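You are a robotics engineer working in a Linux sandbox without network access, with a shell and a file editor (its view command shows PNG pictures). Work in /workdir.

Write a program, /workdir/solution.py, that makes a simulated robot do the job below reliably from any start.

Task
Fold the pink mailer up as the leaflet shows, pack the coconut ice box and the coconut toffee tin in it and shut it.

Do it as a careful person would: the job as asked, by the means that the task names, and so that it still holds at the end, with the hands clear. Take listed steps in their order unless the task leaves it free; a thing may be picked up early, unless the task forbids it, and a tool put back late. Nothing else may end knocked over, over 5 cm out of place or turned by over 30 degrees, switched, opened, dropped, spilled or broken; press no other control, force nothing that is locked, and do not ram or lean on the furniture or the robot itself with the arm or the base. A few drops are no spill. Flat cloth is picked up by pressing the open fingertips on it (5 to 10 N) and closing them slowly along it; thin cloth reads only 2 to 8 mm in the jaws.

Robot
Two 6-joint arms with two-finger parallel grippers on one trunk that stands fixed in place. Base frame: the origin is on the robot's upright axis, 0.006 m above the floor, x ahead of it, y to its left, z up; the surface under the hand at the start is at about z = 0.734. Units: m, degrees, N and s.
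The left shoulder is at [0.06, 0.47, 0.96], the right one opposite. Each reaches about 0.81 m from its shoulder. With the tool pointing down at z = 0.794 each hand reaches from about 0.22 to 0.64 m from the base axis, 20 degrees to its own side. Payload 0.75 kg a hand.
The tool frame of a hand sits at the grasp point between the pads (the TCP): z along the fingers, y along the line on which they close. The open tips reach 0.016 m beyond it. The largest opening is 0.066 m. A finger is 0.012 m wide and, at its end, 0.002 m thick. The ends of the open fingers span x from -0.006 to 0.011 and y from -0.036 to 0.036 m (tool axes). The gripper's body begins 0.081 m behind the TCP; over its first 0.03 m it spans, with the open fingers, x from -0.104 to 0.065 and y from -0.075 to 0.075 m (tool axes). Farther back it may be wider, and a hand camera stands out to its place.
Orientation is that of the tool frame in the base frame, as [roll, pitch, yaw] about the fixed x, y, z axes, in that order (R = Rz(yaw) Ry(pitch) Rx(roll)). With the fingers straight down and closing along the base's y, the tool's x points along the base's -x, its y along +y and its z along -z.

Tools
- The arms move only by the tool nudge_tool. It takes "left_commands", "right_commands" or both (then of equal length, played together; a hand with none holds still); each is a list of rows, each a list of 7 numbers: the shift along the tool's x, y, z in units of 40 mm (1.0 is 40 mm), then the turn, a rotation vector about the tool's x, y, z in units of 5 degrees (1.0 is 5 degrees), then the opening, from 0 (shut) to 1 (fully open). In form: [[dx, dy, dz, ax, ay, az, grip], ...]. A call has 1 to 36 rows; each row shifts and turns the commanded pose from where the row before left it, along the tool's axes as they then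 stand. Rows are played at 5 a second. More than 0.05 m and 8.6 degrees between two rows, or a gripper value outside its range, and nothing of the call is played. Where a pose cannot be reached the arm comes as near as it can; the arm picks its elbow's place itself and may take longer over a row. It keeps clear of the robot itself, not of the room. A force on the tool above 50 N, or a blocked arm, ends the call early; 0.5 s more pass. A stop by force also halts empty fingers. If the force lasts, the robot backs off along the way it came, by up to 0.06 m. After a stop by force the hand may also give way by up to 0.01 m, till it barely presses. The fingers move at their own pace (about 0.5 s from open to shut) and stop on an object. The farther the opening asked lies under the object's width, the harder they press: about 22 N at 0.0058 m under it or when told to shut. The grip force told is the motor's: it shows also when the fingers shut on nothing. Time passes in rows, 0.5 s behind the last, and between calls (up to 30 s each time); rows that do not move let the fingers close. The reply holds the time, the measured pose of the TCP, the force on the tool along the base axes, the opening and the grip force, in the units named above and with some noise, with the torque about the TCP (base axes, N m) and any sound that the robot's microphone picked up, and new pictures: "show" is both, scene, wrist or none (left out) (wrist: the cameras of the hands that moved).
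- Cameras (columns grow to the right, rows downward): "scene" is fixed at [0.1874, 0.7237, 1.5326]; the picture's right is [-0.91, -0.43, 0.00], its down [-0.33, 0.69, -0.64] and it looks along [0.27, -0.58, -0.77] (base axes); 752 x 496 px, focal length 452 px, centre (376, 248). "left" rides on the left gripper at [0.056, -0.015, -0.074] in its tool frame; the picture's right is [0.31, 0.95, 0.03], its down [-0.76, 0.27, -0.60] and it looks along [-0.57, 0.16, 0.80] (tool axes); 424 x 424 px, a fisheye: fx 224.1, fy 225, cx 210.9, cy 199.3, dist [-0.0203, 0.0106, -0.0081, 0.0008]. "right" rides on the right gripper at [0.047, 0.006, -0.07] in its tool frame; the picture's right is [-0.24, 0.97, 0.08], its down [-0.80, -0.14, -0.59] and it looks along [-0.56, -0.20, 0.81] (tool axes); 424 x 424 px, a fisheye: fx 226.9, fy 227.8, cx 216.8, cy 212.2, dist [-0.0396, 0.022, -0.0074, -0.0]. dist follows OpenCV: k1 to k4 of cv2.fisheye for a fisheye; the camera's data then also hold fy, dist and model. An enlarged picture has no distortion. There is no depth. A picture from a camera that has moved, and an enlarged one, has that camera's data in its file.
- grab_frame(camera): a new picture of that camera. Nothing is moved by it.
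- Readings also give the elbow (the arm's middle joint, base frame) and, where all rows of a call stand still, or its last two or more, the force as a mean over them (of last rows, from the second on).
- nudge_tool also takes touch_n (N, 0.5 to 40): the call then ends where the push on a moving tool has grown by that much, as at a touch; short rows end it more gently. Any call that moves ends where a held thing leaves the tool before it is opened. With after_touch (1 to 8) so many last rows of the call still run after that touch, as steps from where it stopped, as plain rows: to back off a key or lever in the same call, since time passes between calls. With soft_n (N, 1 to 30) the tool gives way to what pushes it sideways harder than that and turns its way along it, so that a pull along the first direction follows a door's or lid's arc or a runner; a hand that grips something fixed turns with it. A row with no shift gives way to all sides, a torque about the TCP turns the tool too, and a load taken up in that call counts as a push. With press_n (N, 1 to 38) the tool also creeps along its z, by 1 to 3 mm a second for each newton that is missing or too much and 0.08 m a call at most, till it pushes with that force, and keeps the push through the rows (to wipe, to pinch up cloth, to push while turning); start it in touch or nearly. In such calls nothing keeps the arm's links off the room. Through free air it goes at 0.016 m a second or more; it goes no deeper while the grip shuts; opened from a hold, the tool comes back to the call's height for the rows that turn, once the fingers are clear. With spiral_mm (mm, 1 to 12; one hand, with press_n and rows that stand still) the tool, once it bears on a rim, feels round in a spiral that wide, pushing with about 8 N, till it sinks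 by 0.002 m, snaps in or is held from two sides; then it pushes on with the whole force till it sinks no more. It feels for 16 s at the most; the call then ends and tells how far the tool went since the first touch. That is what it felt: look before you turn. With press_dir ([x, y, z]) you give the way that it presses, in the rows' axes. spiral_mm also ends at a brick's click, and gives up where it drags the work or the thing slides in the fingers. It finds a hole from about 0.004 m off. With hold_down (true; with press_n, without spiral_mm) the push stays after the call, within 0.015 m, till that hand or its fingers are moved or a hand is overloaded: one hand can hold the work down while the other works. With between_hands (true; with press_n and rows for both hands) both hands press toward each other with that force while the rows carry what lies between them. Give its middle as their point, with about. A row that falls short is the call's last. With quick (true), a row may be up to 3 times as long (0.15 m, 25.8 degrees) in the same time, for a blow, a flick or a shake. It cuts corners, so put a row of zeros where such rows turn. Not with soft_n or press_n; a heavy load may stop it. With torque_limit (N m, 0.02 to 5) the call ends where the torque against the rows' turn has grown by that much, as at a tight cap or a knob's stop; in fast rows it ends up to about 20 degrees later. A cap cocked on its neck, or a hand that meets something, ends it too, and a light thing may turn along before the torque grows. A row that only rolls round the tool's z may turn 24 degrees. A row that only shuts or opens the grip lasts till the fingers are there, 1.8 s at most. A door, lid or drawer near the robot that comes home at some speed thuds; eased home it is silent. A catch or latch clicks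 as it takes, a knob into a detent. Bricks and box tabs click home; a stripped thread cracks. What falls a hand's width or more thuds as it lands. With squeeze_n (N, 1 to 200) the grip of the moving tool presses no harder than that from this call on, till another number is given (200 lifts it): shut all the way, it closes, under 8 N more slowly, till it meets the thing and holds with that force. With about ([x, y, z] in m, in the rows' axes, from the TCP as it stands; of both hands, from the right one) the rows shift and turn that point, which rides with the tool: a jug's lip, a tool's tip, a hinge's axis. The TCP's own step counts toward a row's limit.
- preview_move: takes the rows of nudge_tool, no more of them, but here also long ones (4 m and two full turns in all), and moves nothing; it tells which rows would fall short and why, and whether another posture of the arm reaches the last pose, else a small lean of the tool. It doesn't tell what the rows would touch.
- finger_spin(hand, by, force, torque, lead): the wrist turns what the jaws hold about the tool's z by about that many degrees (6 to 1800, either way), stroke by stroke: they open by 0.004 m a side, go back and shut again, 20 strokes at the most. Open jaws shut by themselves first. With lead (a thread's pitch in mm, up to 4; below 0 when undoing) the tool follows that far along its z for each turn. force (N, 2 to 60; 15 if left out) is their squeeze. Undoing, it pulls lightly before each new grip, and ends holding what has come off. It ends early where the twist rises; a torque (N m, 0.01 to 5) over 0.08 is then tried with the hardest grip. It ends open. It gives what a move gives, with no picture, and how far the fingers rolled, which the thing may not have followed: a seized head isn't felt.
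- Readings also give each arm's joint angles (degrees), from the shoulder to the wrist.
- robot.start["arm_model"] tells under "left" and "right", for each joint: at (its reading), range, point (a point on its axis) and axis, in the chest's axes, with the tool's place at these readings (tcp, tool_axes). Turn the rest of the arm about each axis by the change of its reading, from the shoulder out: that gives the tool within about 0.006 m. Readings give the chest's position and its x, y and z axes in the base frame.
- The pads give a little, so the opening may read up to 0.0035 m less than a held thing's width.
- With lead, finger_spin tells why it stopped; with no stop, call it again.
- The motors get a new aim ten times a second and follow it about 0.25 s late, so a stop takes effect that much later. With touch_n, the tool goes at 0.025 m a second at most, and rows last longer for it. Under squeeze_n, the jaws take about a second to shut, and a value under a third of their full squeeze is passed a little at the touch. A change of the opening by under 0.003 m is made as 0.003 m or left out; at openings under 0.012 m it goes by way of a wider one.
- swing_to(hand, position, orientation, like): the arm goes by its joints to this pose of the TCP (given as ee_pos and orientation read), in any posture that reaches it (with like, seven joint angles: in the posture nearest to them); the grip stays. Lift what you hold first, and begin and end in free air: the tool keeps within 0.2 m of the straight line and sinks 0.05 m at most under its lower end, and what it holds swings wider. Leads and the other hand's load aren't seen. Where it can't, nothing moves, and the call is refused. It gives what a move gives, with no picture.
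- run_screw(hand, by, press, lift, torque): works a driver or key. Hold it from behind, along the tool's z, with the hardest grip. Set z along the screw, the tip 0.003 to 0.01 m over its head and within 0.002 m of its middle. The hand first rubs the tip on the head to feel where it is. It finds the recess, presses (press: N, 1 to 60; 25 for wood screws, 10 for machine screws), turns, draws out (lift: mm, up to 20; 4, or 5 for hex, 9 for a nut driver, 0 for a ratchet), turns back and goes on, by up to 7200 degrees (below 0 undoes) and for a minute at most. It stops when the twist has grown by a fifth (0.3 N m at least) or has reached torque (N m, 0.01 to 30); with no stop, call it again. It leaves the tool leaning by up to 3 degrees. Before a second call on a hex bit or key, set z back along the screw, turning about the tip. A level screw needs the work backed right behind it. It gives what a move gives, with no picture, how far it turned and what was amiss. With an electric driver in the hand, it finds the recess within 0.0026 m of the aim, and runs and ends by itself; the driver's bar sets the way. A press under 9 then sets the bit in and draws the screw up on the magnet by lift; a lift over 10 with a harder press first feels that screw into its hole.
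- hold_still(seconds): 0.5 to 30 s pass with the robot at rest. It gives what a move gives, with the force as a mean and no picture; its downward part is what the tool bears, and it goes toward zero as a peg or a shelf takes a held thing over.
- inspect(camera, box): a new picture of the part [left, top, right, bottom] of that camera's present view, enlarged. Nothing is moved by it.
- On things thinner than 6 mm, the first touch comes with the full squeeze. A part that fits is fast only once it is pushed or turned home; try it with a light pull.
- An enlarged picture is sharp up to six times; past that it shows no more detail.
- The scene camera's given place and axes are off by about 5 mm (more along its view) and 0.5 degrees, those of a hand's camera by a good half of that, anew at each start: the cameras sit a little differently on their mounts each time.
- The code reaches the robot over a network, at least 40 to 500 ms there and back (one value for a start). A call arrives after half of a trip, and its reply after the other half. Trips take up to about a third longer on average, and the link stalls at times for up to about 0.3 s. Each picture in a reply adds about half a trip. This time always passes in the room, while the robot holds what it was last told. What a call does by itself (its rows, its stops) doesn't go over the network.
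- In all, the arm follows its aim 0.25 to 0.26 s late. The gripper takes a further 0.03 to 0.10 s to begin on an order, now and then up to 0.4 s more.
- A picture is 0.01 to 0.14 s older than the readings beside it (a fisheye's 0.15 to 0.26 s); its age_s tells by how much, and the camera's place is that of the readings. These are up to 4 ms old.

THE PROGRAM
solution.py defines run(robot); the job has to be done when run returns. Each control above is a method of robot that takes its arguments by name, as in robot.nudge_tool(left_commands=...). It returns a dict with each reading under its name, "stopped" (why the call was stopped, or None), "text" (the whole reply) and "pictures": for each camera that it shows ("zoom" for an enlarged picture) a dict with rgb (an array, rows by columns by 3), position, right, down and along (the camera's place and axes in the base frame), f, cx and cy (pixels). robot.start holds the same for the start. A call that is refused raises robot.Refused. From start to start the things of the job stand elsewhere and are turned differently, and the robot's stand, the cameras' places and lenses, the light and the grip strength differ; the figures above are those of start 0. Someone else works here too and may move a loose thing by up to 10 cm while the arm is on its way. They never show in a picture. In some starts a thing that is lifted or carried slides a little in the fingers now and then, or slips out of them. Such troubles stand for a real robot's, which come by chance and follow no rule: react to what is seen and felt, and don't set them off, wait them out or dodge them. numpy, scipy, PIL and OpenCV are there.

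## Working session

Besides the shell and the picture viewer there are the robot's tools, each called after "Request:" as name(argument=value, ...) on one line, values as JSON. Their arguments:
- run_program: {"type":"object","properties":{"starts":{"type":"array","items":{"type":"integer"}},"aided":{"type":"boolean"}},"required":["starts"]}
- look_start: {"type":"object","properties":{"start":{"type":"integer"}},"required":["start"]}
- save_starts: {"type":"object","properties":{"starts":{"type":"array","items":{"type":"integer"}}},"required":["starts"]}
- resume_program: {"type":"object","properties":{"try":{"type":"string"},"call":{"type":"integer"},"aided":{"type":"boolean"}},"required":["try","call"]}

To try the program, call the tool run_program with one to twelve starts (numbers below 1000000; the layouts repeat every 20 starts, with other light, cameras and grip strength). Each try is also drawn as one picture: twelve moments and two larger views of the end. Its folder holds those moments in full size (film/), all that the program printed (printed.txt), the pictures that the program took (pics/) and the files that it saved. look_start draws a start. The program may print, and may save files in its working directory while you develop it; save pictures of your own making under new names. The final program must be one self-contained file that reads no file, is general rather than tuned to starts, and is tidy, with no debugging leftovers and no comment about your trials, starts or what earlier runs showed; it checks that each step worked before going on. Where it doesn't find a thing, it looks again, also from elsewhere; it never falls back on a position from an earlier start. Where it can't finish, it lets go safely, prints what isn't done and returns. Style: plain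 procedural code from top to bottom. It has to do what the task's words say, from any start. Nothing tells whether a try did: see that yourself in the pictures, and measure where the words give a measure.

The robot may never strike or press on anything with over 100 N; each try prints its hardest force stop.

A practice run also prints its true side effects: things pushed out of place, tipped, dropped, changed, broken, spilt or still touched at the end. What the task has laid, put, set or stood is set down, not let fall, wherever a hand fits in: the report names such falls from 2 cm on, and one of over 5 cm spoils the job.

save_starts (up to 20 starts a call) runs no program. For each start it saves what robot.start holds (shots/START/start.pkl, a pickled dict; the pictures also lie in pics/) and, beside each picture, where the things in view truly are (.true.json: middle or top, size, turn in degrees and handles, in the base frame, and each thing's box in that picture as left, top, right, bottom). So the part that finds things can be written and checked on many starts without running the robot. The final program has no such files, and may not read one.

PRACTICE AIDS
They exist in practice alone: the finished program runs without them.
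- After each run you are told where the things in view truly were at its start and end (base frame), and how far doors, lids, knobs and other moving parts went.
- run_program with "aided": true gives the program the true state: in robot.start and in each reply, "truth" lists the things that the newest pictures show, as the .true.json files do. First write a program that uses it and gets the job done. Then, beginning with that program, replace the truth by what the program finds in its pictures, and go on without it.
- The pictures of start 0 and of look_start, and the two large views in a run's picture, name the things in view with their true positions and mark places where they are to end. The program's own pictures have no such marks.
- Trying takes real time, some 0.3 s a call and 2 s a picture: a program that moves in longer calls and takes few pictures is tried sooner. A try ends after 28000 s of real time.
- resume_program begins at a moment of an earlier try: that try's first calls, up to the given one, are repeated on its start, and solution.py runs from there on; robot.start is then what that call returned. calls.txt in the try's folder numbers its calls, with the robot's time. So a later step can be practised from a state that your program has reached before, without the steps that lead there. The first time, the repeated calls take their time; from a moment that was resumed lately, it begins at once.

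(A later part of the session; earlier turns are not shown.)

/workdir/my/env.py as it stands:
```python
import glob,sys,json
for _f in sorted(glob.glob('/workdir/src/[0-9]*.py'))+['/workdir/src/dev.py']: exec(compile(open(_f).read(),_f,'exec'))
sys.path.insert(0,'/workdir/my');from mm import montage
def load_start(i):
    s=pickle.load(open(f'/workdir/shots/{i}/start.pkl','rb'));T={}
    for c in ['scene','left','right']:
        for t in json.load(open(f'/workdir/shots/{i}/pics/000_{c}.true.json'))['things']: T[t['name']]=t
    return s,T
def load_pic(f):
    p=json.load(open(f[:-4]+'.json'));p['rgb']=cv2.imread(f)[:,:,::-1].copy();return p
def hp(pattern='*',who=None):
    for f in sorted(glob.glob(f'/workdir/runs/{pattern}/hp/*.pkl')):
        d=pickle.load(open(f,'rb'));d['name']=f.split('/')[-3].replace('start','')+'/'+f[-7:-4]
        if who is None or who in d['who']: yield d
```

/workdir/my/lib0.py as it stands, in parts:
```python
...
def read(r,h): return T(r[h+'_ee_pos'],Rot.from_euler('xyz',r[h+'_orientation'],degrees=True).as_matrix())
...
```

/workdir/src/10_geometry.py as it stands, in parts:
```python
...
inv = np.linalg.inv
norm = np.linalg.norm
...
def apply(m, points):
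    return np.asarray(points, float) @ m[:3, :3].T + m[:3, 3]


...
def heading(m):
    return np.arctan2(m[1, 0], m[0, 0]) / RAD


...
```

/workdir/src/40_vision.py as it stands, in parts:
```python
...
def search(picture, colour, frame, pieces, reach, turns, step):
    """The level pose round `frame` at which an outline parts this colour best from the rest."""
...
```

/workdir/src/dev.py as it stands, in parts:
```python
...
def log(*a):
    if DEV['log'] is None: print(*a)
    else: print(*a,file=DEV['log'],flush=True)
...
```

```bash
cd /workdir; grep -n "STEP 1[5-7]" runs/081_start95/log.txt runs/081_start103/log.txt; grep FIND runs/081_start95/log.txt runs/081_start103/log.txt | cut -c1-140; cat > my/tr.py <<'E'
exec(open('/workdir/my/env.py').read())
run=sys.argv[1];last=None
for f in sorted(glob.glob(f'/workdir/runs/{run}/hp/*.pkl')):
    d=pickle.load(open(f,'rb'));o=[]
    for n in('coconut ice box','coconut toffee tin'):
        if n in d['fresh'] and 'pink mailer' in d['fresh']:
            t=d['things'][n];q=apply(inv(d['M']),1000*np.array(t['centre']))
            if norm(q[:2])<90: o.append((n[8:11],q.round().tolist(),round((t['yaw']-heading(d['M'])+90)%180-90),t['tilt']))
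    if o and o!=last: print(f[-7:-4],d['who'][-4:-1],o);last=o
E
python3 my/tr.py 081_start95;python3 my/tr.py 081_start103
```

```text
runs/081_start95/log.txt:243:STEP 15 at 391 pack the coconut ice box
runs/081_start95/log.txt:271:STEP 16 at 430 pack the coconut toffee tin
runs/081_start95/log.txt:296:STEP 17 at 466 fold the tuck flap
runs/081_start103/log.txt:213:STEP 15 at 359 pack the coconut ice box
runs/081_start103/log.txt:241:STEP 16 at 401 pack the coconut toffee tin
runs/081_start103/log.txt:267:STEP 17 at 440 fold the tuck flap
runs/081_start95/log.txt:FIND 61 tray [ 448.2 -227.   750.7] in mailer [ 112.9 -374.4] turn -2 w 148.8 q 1.00
runs/081_start95/log.txt:FIND 399 tray [ 448.6 -226.   750.7] in mailer [  79.9 -283.7] turn -8 w 149.1 q 1.00
runs/081_start95/log.txt:FIND 402 toffee tin [ 496.4 -219.1  761.2] in mailer [ 128.1 -280.9] turn -5 w 53.1 q 1.00
runs/081_start95/log.txt:FIND 405 ice box [ 404.4 -208.4  761.2] in mailer [  37.3 -262.3] turn -74 w 45.3 q 0.97
runs/081_start95/log.txt:FIND 409 ice box [ 404.1 -207.6  761.2] in mailer [  37.2 -261.5] turn -75 w 46.5 q 0.93
runs/081_start95/log.txt:FIND 430 ice box [346.5  80.2 761.2] in mailer [ 4.7 30.1] turn 6 w 41.2 q 1.00
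runs/081_start95/log.txt:FIND 438 tray [ 448.6 -226.3  750.7] in mailer [  79.8 -284.3] turn -8 w 149.2 q 1.00
runs/081_start95/log.txt:FIND 441 toffee tin [ 496.3 -218.9  761.2] in mailer [ 127.9 -281.1] turn -5 w 53.0 q 1.00
runs/081_start95/log.txt:FIND 445 toffee tin [ 496.5 -218.6  761.2] in mailer [ 128.1 -280.8] turn -5 w 55.7 q 0.97
runs/081_start95/log.txt:FIND 466 toffee tin [352.7  23.9 761.2] in mailer [  5.8 -26.7] turn -5 w 53.3 q 1.00
runs/081_start103/log.txt:FIND 61 tray [ 463.2 -151.8  746. ] in mailer [  40.  -325.6] turn 84 w 146.1 q 1.00
runs/081_start103/log.txt:FIND 367 tray [ 462.6 -152.1  746. ] in mailer [ 100.5 -215. ] turn -81 w 145.8 q 1.00
runs/081_start103/log.txt:FIND 370 toffee tin [455.3 -99.3 756.5] in mailer [  97.8 -161.7] turn -5 w 58.4 q 1.00
runs/081_start103/log.txt:FIND 373 ice box [ 490.6 -182.   756.5] in mailer [ 125.8 -247.2] turn 10 w 46.9 q 1.00
runs/081_start103/log.txt:FIND 377 ice box [ 488.4 -182.3  756.5] in mailer [ 123.6 -247.3] turn 10 w 46.1 q 1.00
runs/081_start103/log.txt:FIND 401 ice box [352.2  86.8 756.5] in mailer [11.2 32.6] turn 4 w 42.3 q 1.00
runs/081_start103/log.txt:FIND 409 tray [ 462.5 -152.   746. ] in mailer [ 100.5 -215.1] turn -81 w 145.7 q 1.00
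runs/081_start103/log.txt:FIND 412 toffee tin [455.8 -99.1 756.5] in mailer [  98.4 -161.8] turn -5 w 58.4 q 1.00
runs/081_start103/log.txt:FIND 416 toffee tin [455.3 -99.3 756.5] in mailer [  97.8 -162. ] turn -5 w 60.1 q 1.00
runs/081_start103/log.txt:FIND 440 toffee tin [353.9  25.9 756.5] in mailer [  7.3 -28.4] turn -5 w 58.8 q 1.00
417 ['lower_sweet', 'glance', 'glance'] [('ice', [-22.0, 13.0, 112.0], 0, 0)]
427 ['f', 'pack', 'look'] [('ice', [4.0, 30.0, 12.0], 6, 0)]
453 ['lower_sweet', 'glance', 'glance'] [('ice', [4.0, 30.0, 12.0], 6, 0), ('tof', [-21.0, -9.0, 112.0], -54, 0)]
463 ['f', 'pack', 'look'] [('ice', [7.0, 47.0, 12.0], -1, 0), ('tof', [6.0, -26.0, 12.0], -59, 0)]
476 ['f', 'bend_tuck', 'look'] [('ice', [6.0, 48.0, 12.0], -1, 0), ('tof', [6.0, -25.0, 12.0], -59, 0)]
490 ['f', 'bend_tuck', 'look'] [('ice', [5.0, 48.0, 12.0], 0, 0), ('tof', [5.0, -25.0, 12.0], -59, 0)]
517 ['f', 'turn_in_wing', 'look'] [('ice', [5.0, 48.0, 12.0], -1, 0), ('tof', [6.0, -25.0, 12.0], -59, 0)]
521 ['turn_in_wing', 'hold_front_wall', 'look'] [('ice', [5.0, 48.0, 12.0], 0, 0), ('tof', [6.0, -25.0, 12.0], -59, 0)]
527 ['f', 'turn_in_wing', 'look'] [('ice', [4.0, 48.0, 12.0], 0, 0), ('tof', [5.0, -26.0, 12.0], -59, 0)]
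551 ['f', 'turn_in_wing', 'look'] [('ice', [5.0, 48.0, 12.0], 0, 0), ('tof', [6.0, -25.0, 12.0], -58, 0)]
562 ['f', 'shut_mailer', 'look'] [('ice', [5.0, 47.0, 12.0], 0, 0), ('tof', [6.0, -26.0, 12.0], -58, 0)]
589 ['f', 'shut_mailer', 'look'] [('ice', [5.0, 48.0, 12.0], -1, 0), ('tof', [5.0, -26.0, 12.0], -59, 0)]
612 ['shut_mailer', '<genexpr>', 'look'] [('ice', [4.0, 48.0, 12.0], -1, 0), ('tof', [5.0, -26.0, 12.0], -59, 0)]
386 ['lower_sweet', 'glance', 'glance'] [('ice', [-19.0, 12.0, 114.0], 0, 1)]
398 ['f', 'pack', 'look'] [('ice', [8.0, 31.0, 14.0], 4, 0)]
425 ['lower_sweet', 'glance', 'glance'] [('ice', [8.0, 31.0, 14.0], 4, 0), ('tof', [-22.0, -11.0, 114.0], -62, 1)]
437 ['f', 'pack', 'look'] [('ice', [11.0, 41.0, 14.0], 1, 0), ('tof', [9.0, -27.0, 12.0], -66, 0)]
450 ['f', 'bend_tuck', 'look'] [('ice', [7.0, 46.0, 14.0], 2, 0), ('tof', [5.0, -27.0, 12.0], -66, 0)]
464 ['f', 'bend_tuck', 'look'] [('ice', [8.0, 45.0, 14.0], 2, 0), ('tof', [6.0, -28.0, 12.0], -66, 0)]
491 ['f', 'turn_in_wing', 'look'] [('ice', [9.0, 45.0, 14.0], 2, 0), ('tof', [6.0, -28.0, 12.0], -67, 0)]
501 ['f', 'turn_in_wing', 'look'] [('ice', [8.0, 45.0, 14.0], 2, 0), ('tof', [5.0, -28.0, 12.0], -67, 0)]
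```

```bash
cd /workdir; ./T 95 409 466 081; for s in 94 96 97 98 99 100 101; do echo $s; python3 my/tr.py 081_start$s | sed -n '3,4p;$p' | cut -c1-4,30-; done
```

```text
FIND 409 ice box [404.1 -207.6 761.2] in mailer [37.2 -261.5] turn -75 w 46.5 q 0.93
410 grip_sweet r [37 -262 34] e[0 0 0] F[1 0 3] w58.0
411 grip_sweet r [37 -262 12] e[0 1 0] F[-4 -1 2] w58.0
412 grip_sweet r [37 -262 12] e[2 2 0] F[-4 -1 2] w44.8
413 grip_sweet r [37 -262 42] e[1 1 0] F[1 1 -3] w44.8
414 move_sweet r [-20 -150 60] e[0 -1 -1] F[-2 -4 1] w44.8
415 move_sweet r [-20 12 110] e[0 0 0] F[-3 -7 0] w44.8
  T417  LBE=90
GLANCE 417 True before [0.3 -0.2 -0.7] after [-0.6 -0.8 -0.7] moved [-0.9 -0.6 0.1]
418 lower_sweet r [2 29 30] e[0 0 -2] F[0 2 1] w44.8
419 lower_sweet r [2 30 16] e[0 1 0] F[-3 -5 1] w44.8
420 lower_sweet r [7 30 16] e[0 0 -1] F[-3 -6 2] w44.8
421 loosen r [7 30 16] e[2 0 -1] F[-1 -6 1] w52.8
422 move_sweet r [7 24 42] e[0 0 1] F[4 7 -2] w52.8
423 move_sweet r [-20 12 110] e[1 1 -1] F[4 9 -1] w52.8
424 move_sweet r [-40 -88 150] e[1 4 -1] F[2 6 0] w66.0
FIND 430 ice box [346.5 80.2 761.2] in mailer [4.7 30.1] turn 6 w 41.2 q 1.00
STEP 16 at 430 pack the coconut toffee tin
FIND 438 tray [448.6 -226.3 750.7] in mailer [79.8 -284.3] turn -8 w 149.2 q 1.00
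FIND 441 toffee tin [496.3 -218.9 761.2] in mailer [127.9 -281.1] turn -5 w 53.0 q 1.00
443 hover_over r [128 -281 82] e[0 -2 0] F[1 1 2] w66.0
FIND 445 toffee tin [496.5 -218.6 761.2] in mailer [128.1 -280.8] turn -5 w 55.7 q 0.97
446 grip_sweet r [128 -281 34] e[0 -3 0] F[0 0 1] w66.0
447 grip_sweet r [128 -281 12] e[1 -1 0] F[-4 -2 2] w66.0
448 grip_sweet r [128 -281 12] e[3 -2 0] F[-3 -1 3] w52.2
449 grip_sweet r [128 -281 42] e[0 -2 -1] F[0 0 -4] w52.2
450 move_sweet r [-20 -150 60] e[0 -2 1] F[-2 -4 2] w52.2
451 move_sweet r [-20 -12 110] e[-1 1 0] F[-3 -7 0] w52.2
GLANCE 453 True before [-0.1 0. -0.7] after [-0.9 0.5 -0.7] moved [-0.8 0.5 -0.1]
454 lower_sweet r [2 -26 31] e[1 0 0] F[-3 -6 1] w52.2
455 lower_sweet r [2 -27 17] e[0 -1 0] F[-1 -3 2] w52.2
456 lower_sweet r [7 -27 17] e[1 0 0] F[-3 -8 2] w52.2
457 loosen r [7 -27 17] e[1 0 0] F[-2 -3 1] w60.2
458 move_sweet r [7 -22 42] e[0 -1 -1] F[0 0 -2] w60.2
459 move_sweet r [-20 -12 110] e[-1 1 1] F[0 0 -3] w60.2
460 move_sweet r [-40 -112 150] e[1 1 0] F[2 5 -1] w66.0
FIND 466 toffee tin [352.7 23.9 761.2] in mailer [5.8 -26.7] turn -5 w 53.3 q 1.00
STEP 17 at 466 fold the tuck flap
94
397  'glance'] [('ice', [4.0, 29.0, 12.0], 6, 0), ('tof', [-22.0, -12.0, 114.0], 81, 0)]
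402  'glance'] [('ice', [4.0, 29.0, 12.0], 6, 0), ('tof', [-25.0, -12.0, 116.0], 81, 1)]
527 >', 'look'] [('ice', [3.0, 30.0, 12.0], 6, 0), ('tof', [3.0, -28.0, 12.0], 76, 0)]
96
582  'glance'] [('ice', [4.0, 32.0, 14.0], 4, 0), ('tof', [-19.0, -11.0, 110.0], -74, 1)]
594 ice', [5.0, 33.0, 14.0], 4, 0), ('tof', [9.0, -37.0, 12.0], -78, 0)]
712 >', 'look'] [('ice', [4.0, 33.0, 14.0], 5, 0), ('tof', [10.0, -36.0, 12.0], -76, 0)]
97
404  'glance'] [('ice', [3.0, 34.0, 12.0], 7, 0), ('tof', [-21.0, -13.0, 104.0], 61, 1)]
416 ice', [4.0, 37.0, 12.0], 4, 0), ('tof', [9.0, -31.0, 12.0], 58, 0)]
534 >', 'look'] [('ice', [4.0, 37.0, 12.0], 5, 0), ('tof', [8.0, -30.0, 12.0], 59, 0)]
98
412  'glance'] [('ice', [9.0, 31.0, 12.0], 4, 0), ('tof', [-20.0, -12.0, 112.0], 46, 1)]
424 ice', [9.0, 31.0, 12.0], 4, 0), ('tof', [5.0, -35.0, 12.0], 43, 0)]
539 >', 'look'] [('ice', [8.0, 32.0, 12.0], 4, 0), ('tof', [5.0, -34.0, 12.0], 43, 0)]
99
403  'glance'] [('ice', [8.0, 30.0, 14.0], 3, 0), ('tof', [-19.0, -11.0, 114.0], 33, 0)]
415 ice', [7.0, 32.0, 14.0], 2, 0), ('tof', [8.0, -31.0, 14.0], 31, 0)]
532 >', 'look'] [('ice', [7.0, 34.0, 14.0], 2, 0), ('tof', [7.0, -30.0, 14.0], 31, 0)]
100
426  'glance'] [('ice', [6.0, 32.0, 12.0], 5, 0), ('tof', [-17.0, -11.0, 112.0], -9, 0)]
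438 ice', [6.0, 35.0, 12.0], 3, 0), ('tof', [10.0, -33.0, 14.0], -12, 0)]
537 k'] [('ice', [7.0, 36.0, 12.0], 3, 0), ('tof', [11.0, -33.0, 14.0], -13, 0)]
101
402  'glance'] [('ice', [5.0, 28.0, 12.0], 3, 0), ('tof', [-17.0, -11.0, 114.0], 50, 0)]
414 ice', [6.0, 29.0, 12.0], 3, 0), ('tof', [9.0, -32.0, 12.0], 46, 0)]
529 >', 'look'] [('ice', [4.0, 29.0, 12.0], 3, 0), ('tof', [8.0, -33.0, 12.0], 46, 0)]
```

```bash
cd /workdir; J=1 ./T 95 296 335 081; grep -n "^ *30[6-9] \|^ *310 " runs/081_start95/calls.txt | cut -c1-200
```

```text
299 raise_side l [-56 50 78] e[0 0 -1] F[3 -4 -4] w2.1 [38 19 127 82 31 55]
300 raise_side r [0 -208 45] e[0 -1 -1] F[-4 -3 2] w0.0 [38 33 100 31 38 7]
301 raise_side l [-56 38 45] e[1 0 1] F[-4 5 3] w2.1 [43 24 120 57 26 84]
301 raise_side r [0 -186 59] e[1 -2 0] F[-4 -5 1] w0.0 [40 33 96 28 40 13]
302 raise_side r [0 -86 114] e[0 0 0] F[-4 -6 -1] w0.0 [50 38 73 19 53 33]
303 carry l [-56 13 45] e[1 0 1] F[-3 4 3] w2.1 [45 26 115 53 26 89]
303 carry r [0 -112 114] e[0 0 1] F[6 4 -1] w0.0 [48 34 80 21 50 30]
  T305 @387,62,5 RO=86 RT=5 RI=5
GLANCE 305 True before [-2.5 -1.7 -1.7] after [-2.3 5.2 -0.5] moved [0.2 6.9 1.2]
306 bend_side r [4 -58 61] e[2 -1 4] F[1 -1 4] w66.0 [60 39 86 -27 28 69]
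! 307 ['stopped in row 15 (right hand): the held thing left the tool; the commanded pose is now the measured one']
308 roll_side l [-56 32 45] e[1 0 1] F[-1 6 0] w2.1 [45 26 115 53 27 90]
308 roll_side r [-2 -71 16] e[8 -7 6] F[-1 -4 1] w36.7 [65 56 60 -34 65 75]
TROUBLE 308 Refused('it found no way there; nothing moved') ['lock_side', 'roll_side', 'move', 'play']
  T309  RBE=92 RO=90 RT=94 RI=65
310 withdraw r [6 -78 26] e[11 -3 14] F[0 1 -2] w47.0 [64 55 59 -35 66 74]
311 withdraw r [6 -78 26] e[12 -4 15] F[0 2 -2] w66.0 [64 55 59 -35 66 74]
312 withdraw r [-23 -65 82] e[8 -4 12] F[-1 1 -2] w66.0 [68 49 59 -33 73 73]
313 withdraw r [-23 -65 212] e[7 -4 14] F[-1 -1 -2] w66.0 [68 43 44 -31 91 63]
316 withdraw l [-58 29 50] e[2 -3 9] F[1 1 -3] w12.1 [46 25 114 52 27 90]
317 withdraw l [-58 29 50] e[3 -4 10] F[1 -2 -2] w66.0 [46 24 114 53 27 90]
318 withdraw l [-57 62 106] e[2 -2 8] F[3 -4 -2] w66.0 [42 13 118 44 34 98]
319 withdraw l [-57 62 218] e[1 1 6] F[0 0 -3] w66.0 [42 2 110 29 50 116]
STEP 10 at 321 fold the right walls
  T324 @385,58,4 back=84 RFE=89 RI=34
326 grip_front_wall l [-56 56 75] e[0 0 0] F[-2 3 2] w50.3 [44 20 117 48 29 95]
327 grip_front_wall l [-56 38 45] e[1 -2 1] F[-1 3 3] w2.1 [46 26 114 52 26 92]
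  T330 @388,58,5 RT=53
332 regain_side r [-4 -126 55] e[0 -2 0] F[-1 -1 2] w60.3 [43 32 106 64 22 -27]
333 regain_side r [2 -66 58] e[0 1 1] F[-4 -5 2] w44.5 [55 38 87 -1 28 44]
334 roll_side r [-2 -71 16] e[2 -1 5] F[-3 -10 5] w35.5 [65 54 63 -35 62 76]
306:306 621.9 s nudge_tool
307:307 626.2 s nudge_tool
308:308 627.3 s nudge_tool
309:309 627.9 s inspect
310:310 629.4 s nudge_tool
```

```bash
cd /workdir; grep "STEP 1[0-2]" runs/081_start96/log.txt; ./T 96 218 330 081
```

```text
STEP 10 at 256 fold the right walls
STEP 10 at 364 fold the right walls
STEP 11 at 467 press the right walls home
STEP 12 at 475 fold the left walls
218 fold_ear r [-50 -43 28] e[1 -1 -1] F[-3 -5 2] w14.8
  T220 @384,86,6 RFE=161
221 fold_ear r [-52 -139 78] e[1 0 -1] F[4 3 -4] w51.5
225 go_and_open r [-60 -135 180] e[-1 0 -1] F[-4 -5 -1] w65.5
  T227  RFE=94
STEP 8 at 227 fold the right back ear in
234 fold_ear r [108 -111 29] e[0 -1 0] F[-6 -3 4] w0.0
235 fold_ear r [45 -44 31] e[-1 0 0] F[-6 -4 4] w0.0
  T237  RBE=158
238 fold_ear r [29 -139 89] e[1 0 0] F[4 2 -3] w0.0
242 go_and_open r [-60 -135 180] e[0 2 0] F[-2 -4 0] w65.9
  T244  RBE=94
STEP 9 at 244 straighten the back wall
248 square_back_wall r [160 -105 108] e[-1 1 1] F[-7 -4 2] w0.0
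249 square_back_wall r [72 -105 120] e[2 0 0] F[6 3 -3] w0.0
250 square_back_wall r [22 -175 120] e[3 0 0] F[5 3 -3] w0.0
254 go_and_open r [-60 -135 180] e[-1 1 -1] F[-3 -5 -1] w65.9
  T256 @382,84,5 tilt1 back=87
STEP 10 at 256 fold the right walls
261 raise_side l [-56 50 78] e[1 0 -1] F[3 -4 -3] w1.8
262 raise_side r [0 -208 45] e[-1 -1 0] F[-5 -4 1] w0.0
263 raise_side l [-56 38 45] e[0 1 0] F[-3 5 1] w1.8
263 raise_side r [0 -186 59] e[0 -2 -2] F[-5 -4 0] w0.0
264 raise_side r [0 -86 114] e[1 -2 -2] F[-6 -6 0] w0.0
265 carry l [-59 14 45] e[0 2 0] F[-3 5 2] w1.8
265 carry r [-7 -112 114] e[1 0 0] F[5 5 -2] w0.0
  T267 @383,60,4 RO=85 RT=6 RI=5
GLANCE 267 True before [-1.8 -3. -1.4] after [0.3 7.3 -0.2] moved [2.1 10.3 1.2]
268 bend_side r [4 -58 61] e[10 0 17] F[0 -4 16] w65.9
269 roll_side r [-2 -71 16] e[27 3 51] F[1 -12 27] w39.2
  T271 @383,62,6 back=84 RFE=112 RBE=98 RO=91 RT=89 RI=13
272 roll_side r [0 -82 25] e[22 6 44] F[9 6 17] w0.0
273 catch_tabs r [-25 -77 100] e[0 -1 1] F[1 0 -3] w34.9
275 go_and_open r [-60 -135 180] e[1 0 1] F[3 4 0] w65.9
  T277 @378,55,2 RFE=94 RT=54 RI=6
  T283  RBE=88
285 regain_side r [-4 -126 55] e[3 0 2] F[1 1 2] w59.0
! 286 ['stopped in row 18 (right hand): the held thing left the tool; the commanded pose is now the measured one']
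287 regain_side l [-54 40 45] e[-3 -2 -1] F[-2 3 -1] w2.2
288 regain_side r [2 -66 58] e[12 4 23] F[1 -6 15] w45.7
289 roll_side r [-2 -71 16] e[22 9 51] F[1 -8 27] w38.9
  T291 @382,58,4 tilt1 RFE=97 RBE=94 RT=40 RI=-1
292 roll_side r [0 -82 25] e[20 4 44] F[4 -2 20] w3.6
293 catch_tabs r [-25 -77 100] e[1 -1 0] F[0 -1 -3] w34.6
295 go_and_open r [-60 -135 180] e[1 0 1] F[4 6 0] w65.5
  T297 @381,56,2 RFE=94 RT=45
305 regain_side r [-4 -126 55] e[1 0 1] F[1 1 1] w61.6
306 regain_side r [2 -66 58] e[0 -1 0] F[-4 -7 2] w42.8
307 roll_side r [-2 -71 16] e[2 5 14] F[-4 -7 11] w47.9
  T309 @384,57,2 tilt1 RT=60 RI=6
310 roll_side r [0 -82 25] e[-2 5 6] F[2 7 1] w45.4
311 roll_side r [-2 -71 16] e[3 6 16] F[-4 -8 13] w46.1
312 roll_side r [0 -82 25] e[-1 5 7] F[2 8 1] w45.4
313 roll_side r [-2 -71 16] e[2 6 17] F[-7 -7 16] w45.4
314 roll_side r [0 -82 25] e[-1 6 7] F[1 8 3] w44.6
315 roll_side r [-2 -71 16] e[2 7 18] F[-4 -8 15] w45.0
316 roll_side r [0 -82 25] e[0 5 8] F[2 7 3] w44.3
317 roll_side r [-2 -71 16] e[-1 3 6] F[-5 -7 7] w51.1
! 318 ['stopped in row 7 (right hand): the held thing left the tool; the commanded pose is now the measured one']
319 catch_tabs l [-56 39 45] e[1 -1 0] F[1 3 -1] w1.8
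321 catch_tabs r [-25 -77 100] e[0 -1 -1] F[0 -2 -4] w35.6
323 go_and_open r [-60 -135 180] e[1 0 0] F[4 6 0] w65.9
  T325 @382,56,3 tilt1 RT=42 RI=1
```

```bash
cd /workdir; for r in runs/0[4-9]*_start*; do [ -f $r/log.txt ] && grep -v "^      T" $r/log.txt | grep -A1 GLANCE | grep -B1 bend_side | tr -s ' ' | paste - - | sed "s/^/${r:5:3}_${r##*start} /" | sed -E 's/ F \[.*//; s/[0-9]+ [0-9]+s bend_side//; s/GLANCE//' ; done | cut -c1-170; echo; for r in runs/0[7-9]*_start*; do [ -f $r/log.txt ] && grep bend_side $r/log.txt | sed -E 's/.* bend_side (.) .*err \[(.*)\] F.*/\1 \2 |/' | tr -s ' ' | tr '\n' ' '; done
```

```text
043_23  287 before [-2.5 -2.8 -1.6] after [ 0.4 2.9 -0.4] moved [2.9 5.8 1.3]	 r [ 2.5 -58.2 60.6] err [1.2 1.6 2. ]
043_26  301 before [-1.6 -4. -1.9] after [0.8 2.5 0.2] moved [2.4 6.5 2.1]	 r [ 2.5 -58.3 60.8] err [0.8 1.3 4.6]
043_26 --	 545 before [-2.6 5.1 2.1] after [-0.5 -1.6 1.2] moved [ 2.1 -6.7 -0.9]
043_26  l [ 2.5 58.2 60.6] err [ 0.5 -1.2 2.6]
045_26  293 True before [-0.8 -2.9 -1.9] after [ 1. -0.8 -0.1] moved [1.8 2.1 1.8]	 r [ 2.5 -58.2 60.6] err [0.2 1.8 2. ]
046_24  282 True before [-0.6 -3.4 -1.1] after [1.7 0.9 0.3] moved [2.3 4.4 1.4]	 r [ 2.5 -58.2 60.6] err [0.7 2.5 2.3]
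046_31  290 True before [-2.4 -3.1 -1.8] after [ 1.1 1.1 -0.4] moved [3.6 4.2 1.3]	 r [ 2.5 -58.2 60.6] err [0.5 1.9 3.7]
047_25  287 True before [-0.9 -5.1 -1.5] after [0.8 0.3 0.3] moved [1.7 5.3 1.8]	 r [ 2.5 -58.2 60.6] err [-0.9 1.3 3.3]
047_27  279 True before [-1.4 -2.6 -1.6] after [1.3 3.2 0.2] moved [2.6 5.8 1.8]	 r [ 2.5 -58.2 60.6] err [0. 2.7 2.6]
047_28  302 True before [-0.8 -3.1 -0.7] after [2.1 0.5 0.8] moved [2.9 3.6 1.4]	 r [ 2.5 -58.2 60.6] err [-0.5 3.6 4.2]
047_29  296 True before [-1.6 -1.8 -1.7] after [-0.5 1.1 0.2] moved [1.2 3. 1.9]	 r [ 2.5 -58.2 60.6] err [1. 2.4 3. ]
047_32  324 True before [-0.3 -1. -1.7] after [-0.1 2.6 -0.2] moved [0.1 3.6 1.4]	 r [ 2.5 -58.2 60.6] err [0.3 1. 2.7]
048_36  268 True before [-2.2 -2.8 -1.4] after [0.3 1.3 0.1] moved [2.4 4.2 1.5]	 r [ 2.5 -58.2 60.6] err [-0. 3.1 3.5]
051_43  337 True before [-1.3 -2.1 -1.7] after [ 0.1 2.2 -0.5] moved [1.4 4.4 1.2]	 r [ 2.5 -58.2 60.6] err [-0.9 3. 3.8]
051_44  279 True before [-2.4 -2.1 -1.1] after [-0.2 6.1 -0.1] moved [2.2 8.1 1. ]	 r [ 2.5 -58.2 60.6] err [0.4 0.9 1.7]
051_46  299 True before [-2. -3.6 -1.9] after [ 0.7 -0.2 0.5] moved [2.7 3.4 2.4]	 r [ 2.5 -58.2 60.6] err [-0.1 1.4 2.3]
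052_45  278 True before [-1. -2.8 -1.5] after [-0.2 -0.1 -0. ] moved [0.8 2.7 1.5]	 r [ 2.5 -58.2 60.6] err [-0.2 2.7 4.1]
052_47  277 True before [-3.8 -2.6 -1.7] after [ 0.4 0.4 -0.4] moved [4.2 2.9 1.3]	 r [ 2.5 -58.2 60.6] err [-1.3 3.6 1.5]
052_49  288 True before [-1.6 -2.8 -1.7] after [-0.7 2.6 -0. ] moved [1. 5.3 1.6]	 r [ 2.5 -58.2 60.6] err [0.3 3.4 4.3]
052_51  281 True before [-1.7 -1.5 -1.7] after [ 1.7 2.2 -0.7] moved [3.4 3.7 1. ]	 r [ 2.5 -58.2 60.6] err [-0.5 3.4 2.9]
054_52  291 True before [-1.3 -2.2 -0.7] after [0.8 1.1 0.7] moved [2.1 3.4 1.4]	 r [ 2.5 -58.2 60.6] err [-0.5 2.5 1.4]
054_66  281 True before [-1.7 -2.7 -0.9] after [-0.4 2.5 0.6] moved [1.3 5.2 1.5]	 r [ 2.5 -58.2 60.6] err [-0.2 1.7 2.5]
054_68  298 True before [-1.6 -3.8 -1.7] after [ 0.2 1.7 -0.2] moved [1.8 5.5 1.5]	 r [ 2.5 -58.2 60.6] err [1. 3.8 3. ]
070_56  277 True before [-3.3 -2.9 -2.3] after [-0.7 1.9 -0.8] moved [2.6 4.8 1.6]	 r [ 3.7 -58.2 61.1] err [1. 1.3 3. ]
070_63  280 True before [-1.2 -0.1 -0.7] after [1.2 1.3 0.5] moved [2.4 1.3 1.2]	 r [ 3.7 -58.2 61.1] err [-0.3 2.6 3. ]
073_64  316 True before [-0.8 -2.6 -1.1] after [ 1. 0.4 -0.5] moved [1.8 3. 0.6]	 r [ 3.7 -58.2 61.1] err [-0.1 2.5 2.9]
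074_65  280 True before [-0.8 -3.4 -1.5] after [1.9 3. 0.1] moved [2.7 6.4 1.6]	 r [ 3.7 -58.2 61.1] err [-1.2 3.7 4.3]
074_67  281 True before [-1.7 -2.4 -1.7] after [2.8 2.2 0.8] moved [4.5 4.6 2.4]	 r [ 3.7 -58.2 61.1] err [-0.2 2.6 2.8]
074_69  278 True before [-2.5 -2.6 -1.7] after [ 1.1 3.5 -0.1] moved [3.6 6.1 1.6]	 r [ 3.7 -58.2 61.1] err [0.3 3.1 3.8]
074_71  298 True before [-1.5 -4.1 -2.8] after [ 2.2 1.8 -0.5] moved [3.7 5.8 2.3]	 r [ 3.7 -58.2 61.1] err [1.4 2. 3. ]
074_72  281 True before [-1. -2.7 -1.7] after [1.5 5.1 0.1] moved [2.5 7.9 1.8]	 r [ 3.7 -58.2 61.1] err [-1.1 1.9 2.8]
077_76  285 True before [-2.5 -3.2 -2.4] after [ 0.1 0.2 -0.6] moved [2.5 3.3 1.8]	 r [ 3.7 -58.2 61.1] err [1.1 1.5 3.4]
080_86  289 True before [-1.8 -4.2 -1.9] after [ 1.9 -0. 0.5] moved [3.7 4.1 2.4]	 r [ 3.7 -58.2 61.1] err [0.5 1.9 3.3]
080_89  277 True before [-1.6 -3.1 -1.7] after [-1.2 2.1 0.4] moved [0.5 5.2 2.1]	 r [ 3.7 -58.2 61.1] err [1.3 2.1 4.4]
080_92  280 True before [ 0.6 -2.8 -1.7] after [ 1.2 3.4 -0.1] moved [0.6 6.1 1.6]	 r [ 3.7 -58.2 61.1] err [0.1 1.4 3.2]
081_103  298 True before [-0.6 -4. -1.6] after [-0.1 -0.3 0.4] moved [0.5 3.6 2.1]	 r [ 3.7 -58.2 61.1] err [1.4 2.7 2.9]
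081_95  305 True before [-2.5 -1.7 -1.7] after [-2.3 5.2 -0.5] moved [0.2 6.9 1.2]	 r [ 3.7 -58.2 61.1] err [ 2.1 -0.7 3.6]
081_96  267 True before [-1.8 -3. -1.4] after [ 0.3 7.3 -0.2] moved [ 2.1 10.3 1.2]	 r [ 3.7 -58.2 61.1] err [ 9.6 -0.1 16.8]

r 1. 1.3 3. | l 0.8 -2. 2.1 | r 0.9 1.9 3.8 | l 0.3 -1.5 2.2 | r 0. 2.4 4.9 | l 0.5 -2.3 1.8 | r 1.2 0.4 3.5 | l -1.3 -0.8 0.2 | r 0.1 2. 3. | l -0.3 -2.5 2.1 | r 0.5 3. 3.9 | l 0.5 -0.2 1.1 | r -0.3 2.6 3. | l -1.9 -1.9 2. | r -0.1 2.5 2.9 | l 0.4 -0. 0.4 | l -0.1 -3. 2.8 | r 0.7 2. 2.4 | l -0.1 -2.3 2.4 | r -1.2 3.7 4.3 | l 0.4 0.3 1.7 | r -0.2 2.6 2.8 | l 0.8 -0.5 1.3 | r 0.3 3.1 3.8 | l -0.1 -1.5 1.7 | r 0.6 2.5 6.2 | l -0.9 -0.1 0.5 | r 1.4 2. 3. | l 0.7 -2.5 2.6 | r -1.1 1.9 2.8 | l -1.4 -0.9 1.5 | r 1.1 1. 3.5 | l 0.5 -1.4 1.2 | r 0.7 2.2 2.6 | l -0.1 -1.5 1.5 | r -0.3 2.3 3.6 | l -0.2 -2. 1.7 | r 1.1 1.5 3.4 | l 0.3 -1.6 2.4 | r 0.3 2.2 2.4 | l -0.2 -1.5 2.3 | r 0.5 1.9 3.3 | l 0.5 -1.5 2.5 | r 1.3 2.1 4.4 | l 0.5 -1.7 1.7 | r 1. 1.9 4.6 | l 0. -1.1 1.1 | r 0.1 1.4 3.2 | l 1.2 -2.2 2.8 | r 0.2 2.4 3.8 | l 0.1 -2.8 1.6 | r 0.8 2.2 3.3 | l -0.3 0.4 1.2 | r -0.2 2.4 3.1 | l -1.1 -1.3 1.8 | r 1.4 2.7 2.9 | l -0.7 0.7 0.7 | r -0.4 2.5 3.9 | l 0.3 -0.3 1.6 | r 2.1 -0.7 3.6 | l 0.8 -0. 0.8 | r 9.6 -0.1 16.8 | r 2.4 6.2 17. | l 0.5 -1.5 2.2 | r 0.6 1.9 2.5 | l 0.6 -1.6 2.6 | r 0.8 1.8 3.9 | l 0.2 -2.1 1.7 | r 0.7 1.8 3.5 | l -0.8 -0.7 1. | 
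```

```bash
cd /workdir; ./T 96 330 467 081 | grep -v "withdraw\|go_and_open" | cut -c1-80 | awk 'NR<75'
```

```text
333 regain_side r [-4 -126 55] e[1 0 1] F[2 1 2] w60.8
! 334 ['stopped in row 18 (right hand): the held thing left the tool; the comman
335 regain_side l [-58 39 45] e[2 -1 0] F[0 3 0] w2.2
336 regain_side r [2 -66 58] e[2 1 6] F[-4 -7 6] w45.7
337 roll_side r [-2 -71 16] e[1 6 13] F[-4 -7 11] w47.9
  T339 @385,58,2 tilt1 RT=60 RI=6
340 roll_side r [0 -82 25] e[-3 6 6] F[1 7 1] w45.0
341 roll_side r [-2 -71 16] e[1 8 17] F[-5 -8 15] w44.6
342 roll_side r [0 -82 25] e[-2 6 8] F[0 8 3] w43.2
343 roll_side r [-2 -71 16] e[-1 4 8] F[-5 -8 8] w50.4
344 roll_side r [0 -82 24] e[-4 4 -1] F[2 9 -4] w50.0
345 roll_side r [-2 -71 16] e[0 4 9] F[-5 -8 9] w49.7
346 roll_side r [0 -82 25] e[-3 3 0] F[2 9 -2] w48.2
347 roll_side r [-2 -71 16] e[0 6 13] F[-6 -7 11] w47.5
! 348 ['stopped in row 7 (right hand): the held thing left the tool; the command
349 catch_tabs l [-58 39 45] e[1 -1 0] F[1 2 -2] w1.8
351 catch_tabs r [-25 -77 100] e[0 -1 0] F[-1 -1 -4] w36.4
TROUBLE 351 RuntimeError('the right wall springs open') ['lock_side']
  T352 @382,57,3 tilt1 RO=68 RT=42 RI=1
STEP 10 at 364 fold the right walls
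  T367  front=87 back=81
369 grip_front_wall l [-56 56 75] e[0 1 0] F[-3 4 1] w50.0
370 grip_front_wall l [-56 38 45] e[-1 -1 0] F[-2 2 2] w2.2
381 regain_side r [-4 -126 55] e[1 0 0] F[0 1 2] w59.0
! 382 ['stopped in row 18 (right hand): the held thing left the tool; the comman
383 regain_side l [-57 39 45] e[0 -1 0] F[-2 5 -1] w2.2
384 regain_side r [2 -66 58] e[2 1 8] F[-3 -5 8] w44.6
385 roll_side r [-2 -71 16] e[2 6 13] F[-4 -7 10] w47.5
  T387 @386,56,2 RO=89 RT=59 RI=6
388 roll_side r [0 -82 25] e[-2 5 7] F[2 7 2] w44.3
389 roll_side r [-2 -71 16] e[-1 4 7] F[-5 -8 8] w50.0
390 roll_side r [0 -82 23] e[-4 3 -2] F[2 8 -3] w50.0
391 roll_side r [-2 -71 16] e[0 4 8] F[-5 -8 8] w49.7
392 roll_side r [0 -82 24] e[-4 4 0] F[3 8 -2] w49.0
393 roll_side r [-2 -71 16] e[0 5 11] F[-5 -8 9] w48.2
394 roll_side r [0 -82 25] e[-3 4 3] F[1 8 0] w46.4
395 roll_side r [-2 -71 16] e[2 7 15] F[-6 -8 14] w46.1
! 396 ['stopped in row 7 (right hand): the held thing left the tool; the command
397 catch_tabs l [-57 39 45] e[2 -2 1] F[0 2 -1] w2.2
399 catch_tabs r [-25 -77 100] e[0 0 0] F[1 0 -3] w34.6
  T403  RT=41 RI=1
405 raise_side l [-56 50 78] e[2 -3 7] F[3 -3 -3] w2.2
406 raise_side r [0 -208 45] e[0 -1 0] F[-5 -2 1] w0.0
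407 raise_side l [-56 38 45] e[2 -3 8] F[-3 3 3] w2.2
407 raise_side r [0 -186 59] e[-1 0 -1] F[-2 -1 -3] w0.0
408 raise_side r [0 -86 114] e[0 -1 -1] F[-5 -5 0] w0.0
409 bend_side r [4 -58 61] e[2 6 17] F[-3 -3 16] w65.9
410 roll_side r [-2 -71 16] e[18 12 51] F[-3 -9 28] w39.6
  T412 @396,63,8 tilt3 RFE=99 RBE=98 RT=78 RI=29
413 roll_side r [0 -82 25] e[16 8 44] F[5 1 19] w8.6
414 catch_tabs r [0 -80 22] e[14 9 48] F[-2 -4 25] w14.4
415 catch_tabs r [0 -87 15] e[17 13 54] F[-7 -11 32] w8.3
416 catch_tabs r [0 -80 36] e[15 7 34] F[7 5 13] w13.3
417 catch_tabs r [0 -85 29] e[14 9 40] F[-2 -7 23] w7.9
418 catch_tabs r [0 -80 24] e[13 8 46] F[-4 -5 24] w14.0
419 catch_tabs r [0 -87 17] e[16 12 51] F[-7 -11 30] w7.9
420 catch_tabs r [0 -80 22] e[15 9 48] F[-3 -5 26] w15.1
421 catch_tabs r [0 -87 15] e[17 13 53] F[-7 -12 31] w7.9
422 catch_tabs r [0 -80 36] e[14 7 34] F[7 4 13] w12.6
423 catch_tabs r [0 -85 29] e[14 9 39] F[-3 -9 23] w7.9
424 catch_tabs r [0 -80 24] e[14 8 45] F[-3 -6 25] w14.4
425 catch_tabs r [0 -87 17] e[17 12 52] F[-4 -10 30] w7.9
426 catch_tabs r [0 -80 22] e[15 8 48] F[-1 -5 26] w14.8
427 catch_tabs r [0 -87 15] e[18 13 54] F[-5 -11 31] w7.9
428 catch_tabs r [0 -80 36] e[15 6 34] F[7 3 13] w11.9
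429 catch_tabs r [0 -85 29] e[15 9 39] F[-1 -8 24] w8.3
430 catch_tabs r [0 -80 24] e[14 8 45] F[-3 -6 26] w14.4
431 catch_tabs r [0 -87 17] e[17 12 52] F[-5 -11 30] w7.9
432 catch_tabs r [0 -80 22] e[15 8 48] F[-3 -6 25] w14.8
433 catch_tabs r [0 -87 15] e[18 12 53] F[-5 -11 32] w7.9
434 catch_tabs r [0 -80 36] e[15 6 34] F[6 3 14] w12.2
435 catch_tabs r [0 -85 29] e[16 8 39] F[-2 -7 24] w7.6
436 catch_tabs r [0 -80 24] e[14 8 45] F[-2 -6 26] w15.1
437 catch_tabs r [0 -87 17] e[17 12 51] F[-4 -11 30] w8.3
```

```bash
cd /workdir; cat > my/t14.py <<'E'
import glob,re
for r in sorted(glob.glob('/workdir/runs/0[4-9]*_start*')):
    try: L=open(r+'/log.txt').read().split('\n')
    except: continue
    calls={int(l.split()[0]):l.split()[-1] for l in open(r+'/calls.txt') if l[0].isdigit()}
    for i,l in enumerate(L):
        m=re.search(r'! (\d+).*\((\w+) hand\): the held thing left',l)
        if not m: continue
        o='l' if m.group(2)=='right' else 'r';pat=rf'(\d+) \d+s (\w+) {o} \[.*?\] err \[(.*?)\] F \[(.*?)\]'
        f=lambda x:f"{x.group(1)} {x.group(2)[:10]} e{[round(float(v)) for v in x.group(3).split()]} Fz{x.group(4).split()[-1]}".replace(', ',' ')
        b=[x for x in map(lambda s:re.match(pat,s),L[:i]) if x][-1:];a=[x for x in map(lambda s:re.match(pat,s),L[i:]) if x][:2]
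        print(r[14:17],r.split('start')[1],m.group(1),o,'|',*map(f,b),'|',' ; '.join(map(f,a)))
E
python3 my/t14.py | awk 'NR%1==0' | tail -48
```

```text
074 67 186 r | 178 pin_blank e[6 6 13] Fz12 | 187 fold_ear e[6 5 13] Fz7 ; 221 unpin_blan e[4 3 14] Fz-3
074 67 288 l | 278 carry e[0 1 -1] Fz3 | 289 roll_side e[0 0 0] Fz-3 ; 295 catch_tabs e[0 -1 1] Fz-1
074 67 294 l | 289 roll_side e[0 0 0] Fz-3 | 295 catch_tabs e[0 -1 1] Fz-1 ; 319 release_fr e[2 -2 6] Fz-2
074 67 342 r | 332 raise_side e[-1 0 0] Fz3 | 343 catch_tabs e[0 1 0] Fz0 ; 363 carry e[5 5 12] Fz-3
074 67 536 r | 527 pin_box e[5 5 15] Fz8 | 537 shut_lid e[5 5 14] Fz8 ; 553 unpin_box e[4 2 15] Fz-2
074 69 287 l | 275 carry e[1 1 -2] Fz1 | 288 catch_tabs e[0 -1 -1] Fz-1 ; 308 release_fr e[2 -4 8] Fz-3
074 71 307 l | 295 carry e[-1 1 0] Fz2 | 308 catch_tabs e[-1 -1 0] Fz0 ; 332 release_fr e[1 -4 6] Fz-2
074 72 290 l | 278 carry e[0 1 0] Fz2 | 291 catch_tabs e[0 0 -1] Fz-2 ; 311 release_fr e[4 -2 7] Fz-1
074 72 334 r | 324 raise_side e[0 0 1] Fz1 | 335 catch_tabs e[-1 2 1] Fz-2 ; 355 carry e[4 5 12] Fz-2
074 73 294 l | 284 raise_side e[0 1 0] Fz4 | 295 catch_tabs e[1 -2 1] Fz-1 ; 315 release_fr e[3 -3 7] Fz-2
074 73 533 r | 524 pin_box e[6 5 16] Fz11 | 534 shut_lid e[6 5 16] Fz7 ; 551 unpin_box e[4 3 13] Fz-2
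077 74 331 r | 322 raise_side e[0 0 0] Fz4 | 332 catch_tabs e[-1 3 1] Fz-1 ; 349 carry e[3 4 12] Fz-3
077 75 185 r | 177 pin_blank e[6 5 12] Fz16 | 186 fold_ear e[8 3 12] Fz11 ; 220 unpin_blan e[4 4 12] Fz-4
077 75 528 r | 517 grip_front e[1 1 2] Fz1 | 529 fold_wing e[4 1 4] Fz-1 ; 545 release_fr e[3 2 12] Fz-1
077 76 291 l | 283 carry e[-1 2 0] Fz4 | 292 catch_tabs e[-1 -1 1] Fz-1 ; 308 release_fr e[2 -4 7] Fz-2
077 80 185 r | 177 pin_blank e[5 4 11] Fz10 | 186 fold_ear e[6 3 11] Fz11 ; 220 unpin_blan e[5 4 11] Fz-3
077 80 284 l | 277 raise_side e[1 0 1] Fz3 | 285 catch_tabs e[2 -2 1] Fz0 ; 301 release_fr e[3 -3 4] Fz-2
077 80 321 r | 314 raise_side e[0 -1 1] Fz1 | 322 catch_tabs e[0 0 1] Fz-1 ; 341 carry e[3 4 11] Fz-3
077 80 573 r | 563 pin_box e[6 5 16] Fz11 | 574 shut_lid e[6 5 16] Fz7 ; 583 unpin_box e[4 3 14] Fz-1
080 86 295 l | 287 carry e[0 2 0] Fz2 | 296 catch_tabs e[1 0 1] Fz0 ; 316 release_fr e[2 -3 6] Fz-2
080 86 336 r | 329 raise_side e[0 0 1] Fz0 | 337 catch_tabs e[0 2 4] Fz-1 ; 355 carry e[3 5 12] Fz-3
080 90 285 l | 278 raise_side e[0 1 0] Fz3 | 286 catch_tabs e[0 -1 0] Fz0 ; 302 release_fr e[2 -2 6] Fz-1
080 90 599 r | 590 pin_box e[6 6 14] Fz15 | 600 shut_lid e[6 6 14] Fz8 ; 616 unpin_box e[3 3 12] Fz-2
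080 92 286 l | 278 carry e[-1 1 -1] Fz1 | 287 catch_tabs e[-1 0 -1] Fz0 ; 291 catch_tabs e[0 -1 0] Fz-2
080 92 290 l | 287 catch_tabs e[-1 0 -1] Fz0 | 291 catch_tabs e[0 -1 0] Fz-2 ; 308 release_fr e[4 -3 6] Fz-2
081 100 194 r | 186 pin_blank e[6 5 11] Fz10 | 195 fold_ear e[6 5 11] Fz9 ; 229 unpin_blan e[4 1 10] Fz-4
081 100 289 l | 286 raise_side e[1 0 0] Fz2 | 290 roll_side e[2 -1 0] Fz3 ; 298 catch_tabs e[2 -2 1] Fz-1
081 100 297 l | 290 roll_side e[2 -1 0] Fz3 | 298 catch_tabs e[2 -2 1] Fz-1 ; 316 release_fr e[0 -3 6] Fz-3
081 100 541 r | 534 pin_box e[6 6 16] Fz12 | 543 lead_tuck_ e[6 6 16] Fz13 ; 546 lead_tuck_ e[6 6 16] Fz7
081 100 542 r | 534 pin_box e[6 6 16] Fz12 | 543 lead_tuck_ e[6 6 16] Fz13 ; 546 lead_tuck_ e[6 6 16] Fz7
081 100 545 r | 543 lead_tuck_ e[6 6 16] Fz13 | 546 lead_tuck_ e[6 6 16] Fz7 ; 555 unpin_box e[2 2 14] Fz-2
081 101 280 l | 273 raise_side e[2 0 0] Fz3 | 281 catch_tabs e[3 -1 0] Fz1 ; 297 release_fr e[2 -4 7] Fz-2
081 102 280 l | 273 raise_side e[0 0 1] Fz2 | 281 catch_tabs e[1 -2 1] Fz-1 ; 297 release_fr e[3 -2 6] Fz-2
081 103 75 r | | 103 pin_blank e[-2 0 0] Fz2 ; 104 pin_blank e[-1 3 4] Fz10
081 103 95 r | | 103 pin_blank e[-2 0 0] Fz2 ; 104 pin_blank e[-1 3 4] Fz10
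081 94 280 l | 273 raise_side e[0 1 0] Fz2 | 281 catch_tabs e[1 -2 1] Fz-2 ; 297 release_fr e[2 -3 6] Fz-1
081 95 307 l | 303 carry e[1 0 1] Fz3 | 308 roll_side e[1 0 1] Fz0 ; 316 withdraw e[2 -3 9] Fz-3
081 96 286 l | 265 carry e[0 2 0] Fz2 | 287 regain_sid e[-3 -2 -1] Fz-1 ; 319 catch_tabs e[1 -1 0] Fz-1
081 96 318 l | 287 regain_sid e[-3 -2 -1] Fz-1 | 319 catch_tabs e[1 -1 0] Fz-1 ; 335 regain_sid e[2 -1 0] Fz0
081 96 334 l | 319 catch_tabs e[1 -1 0] Fz-1 | 335 regain_sid e[2 -1 0] Fz0 ; 349 catch_tabs e[1 -1 0] Fz-2
081 96 348 l | 335 regain_sid e[2 -1 0] Fz0 | 349 catch_tabs e[1 -1 0] Fz-2 ; 359 withdraw e[2 -3 7] Fz-3
081 96 382 l | 370 grip_front e[-1 -1 0] Fz2 | 383 regain_sid e[0 -1 0] Fz-1 ; 397 catch_tabs e[2 -2 1] Fz-1
081 96 396 l | 383 regain_sid e[0 -1 0] Fz-1 | 397 catch_tabs e[2 -2 1] Fz-1 ; 405 raise_side e[2 -3 7] Fz-3
081 97 80 r | | 88 pin_blank e[0 0 -1] Fz2 ; 89 pin_blank e[1 3 6] Fz10
081 97 463 l | 426 carry e[-3 -1 0] Fz1 | 464 fold_wing e[2 1 0] Fz1 ; 474 release_fr e[3 -4 6] Fz-2
081 98 289 l | 282 raise_side e[1 0 0] Fz4 | 290 catch_tabs e[2 -2 1] Fz-1 ; 306 release_fr e[2 -2 6] Fz-2
081 99 280 l | 273 raise_side e[2 -1 1] Fz4 | 281 catch_tabs e[2 -2 1] Fz3 ; 297 release_fr e[0 -4 5] Fz-1
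081 99 493 r | 476 grip_front e[0 1 2] Fz2 | 494 fold_wing e[4 0 4] Fz-2 ; 506 release_fr e[2 4 12] Fz-2
```

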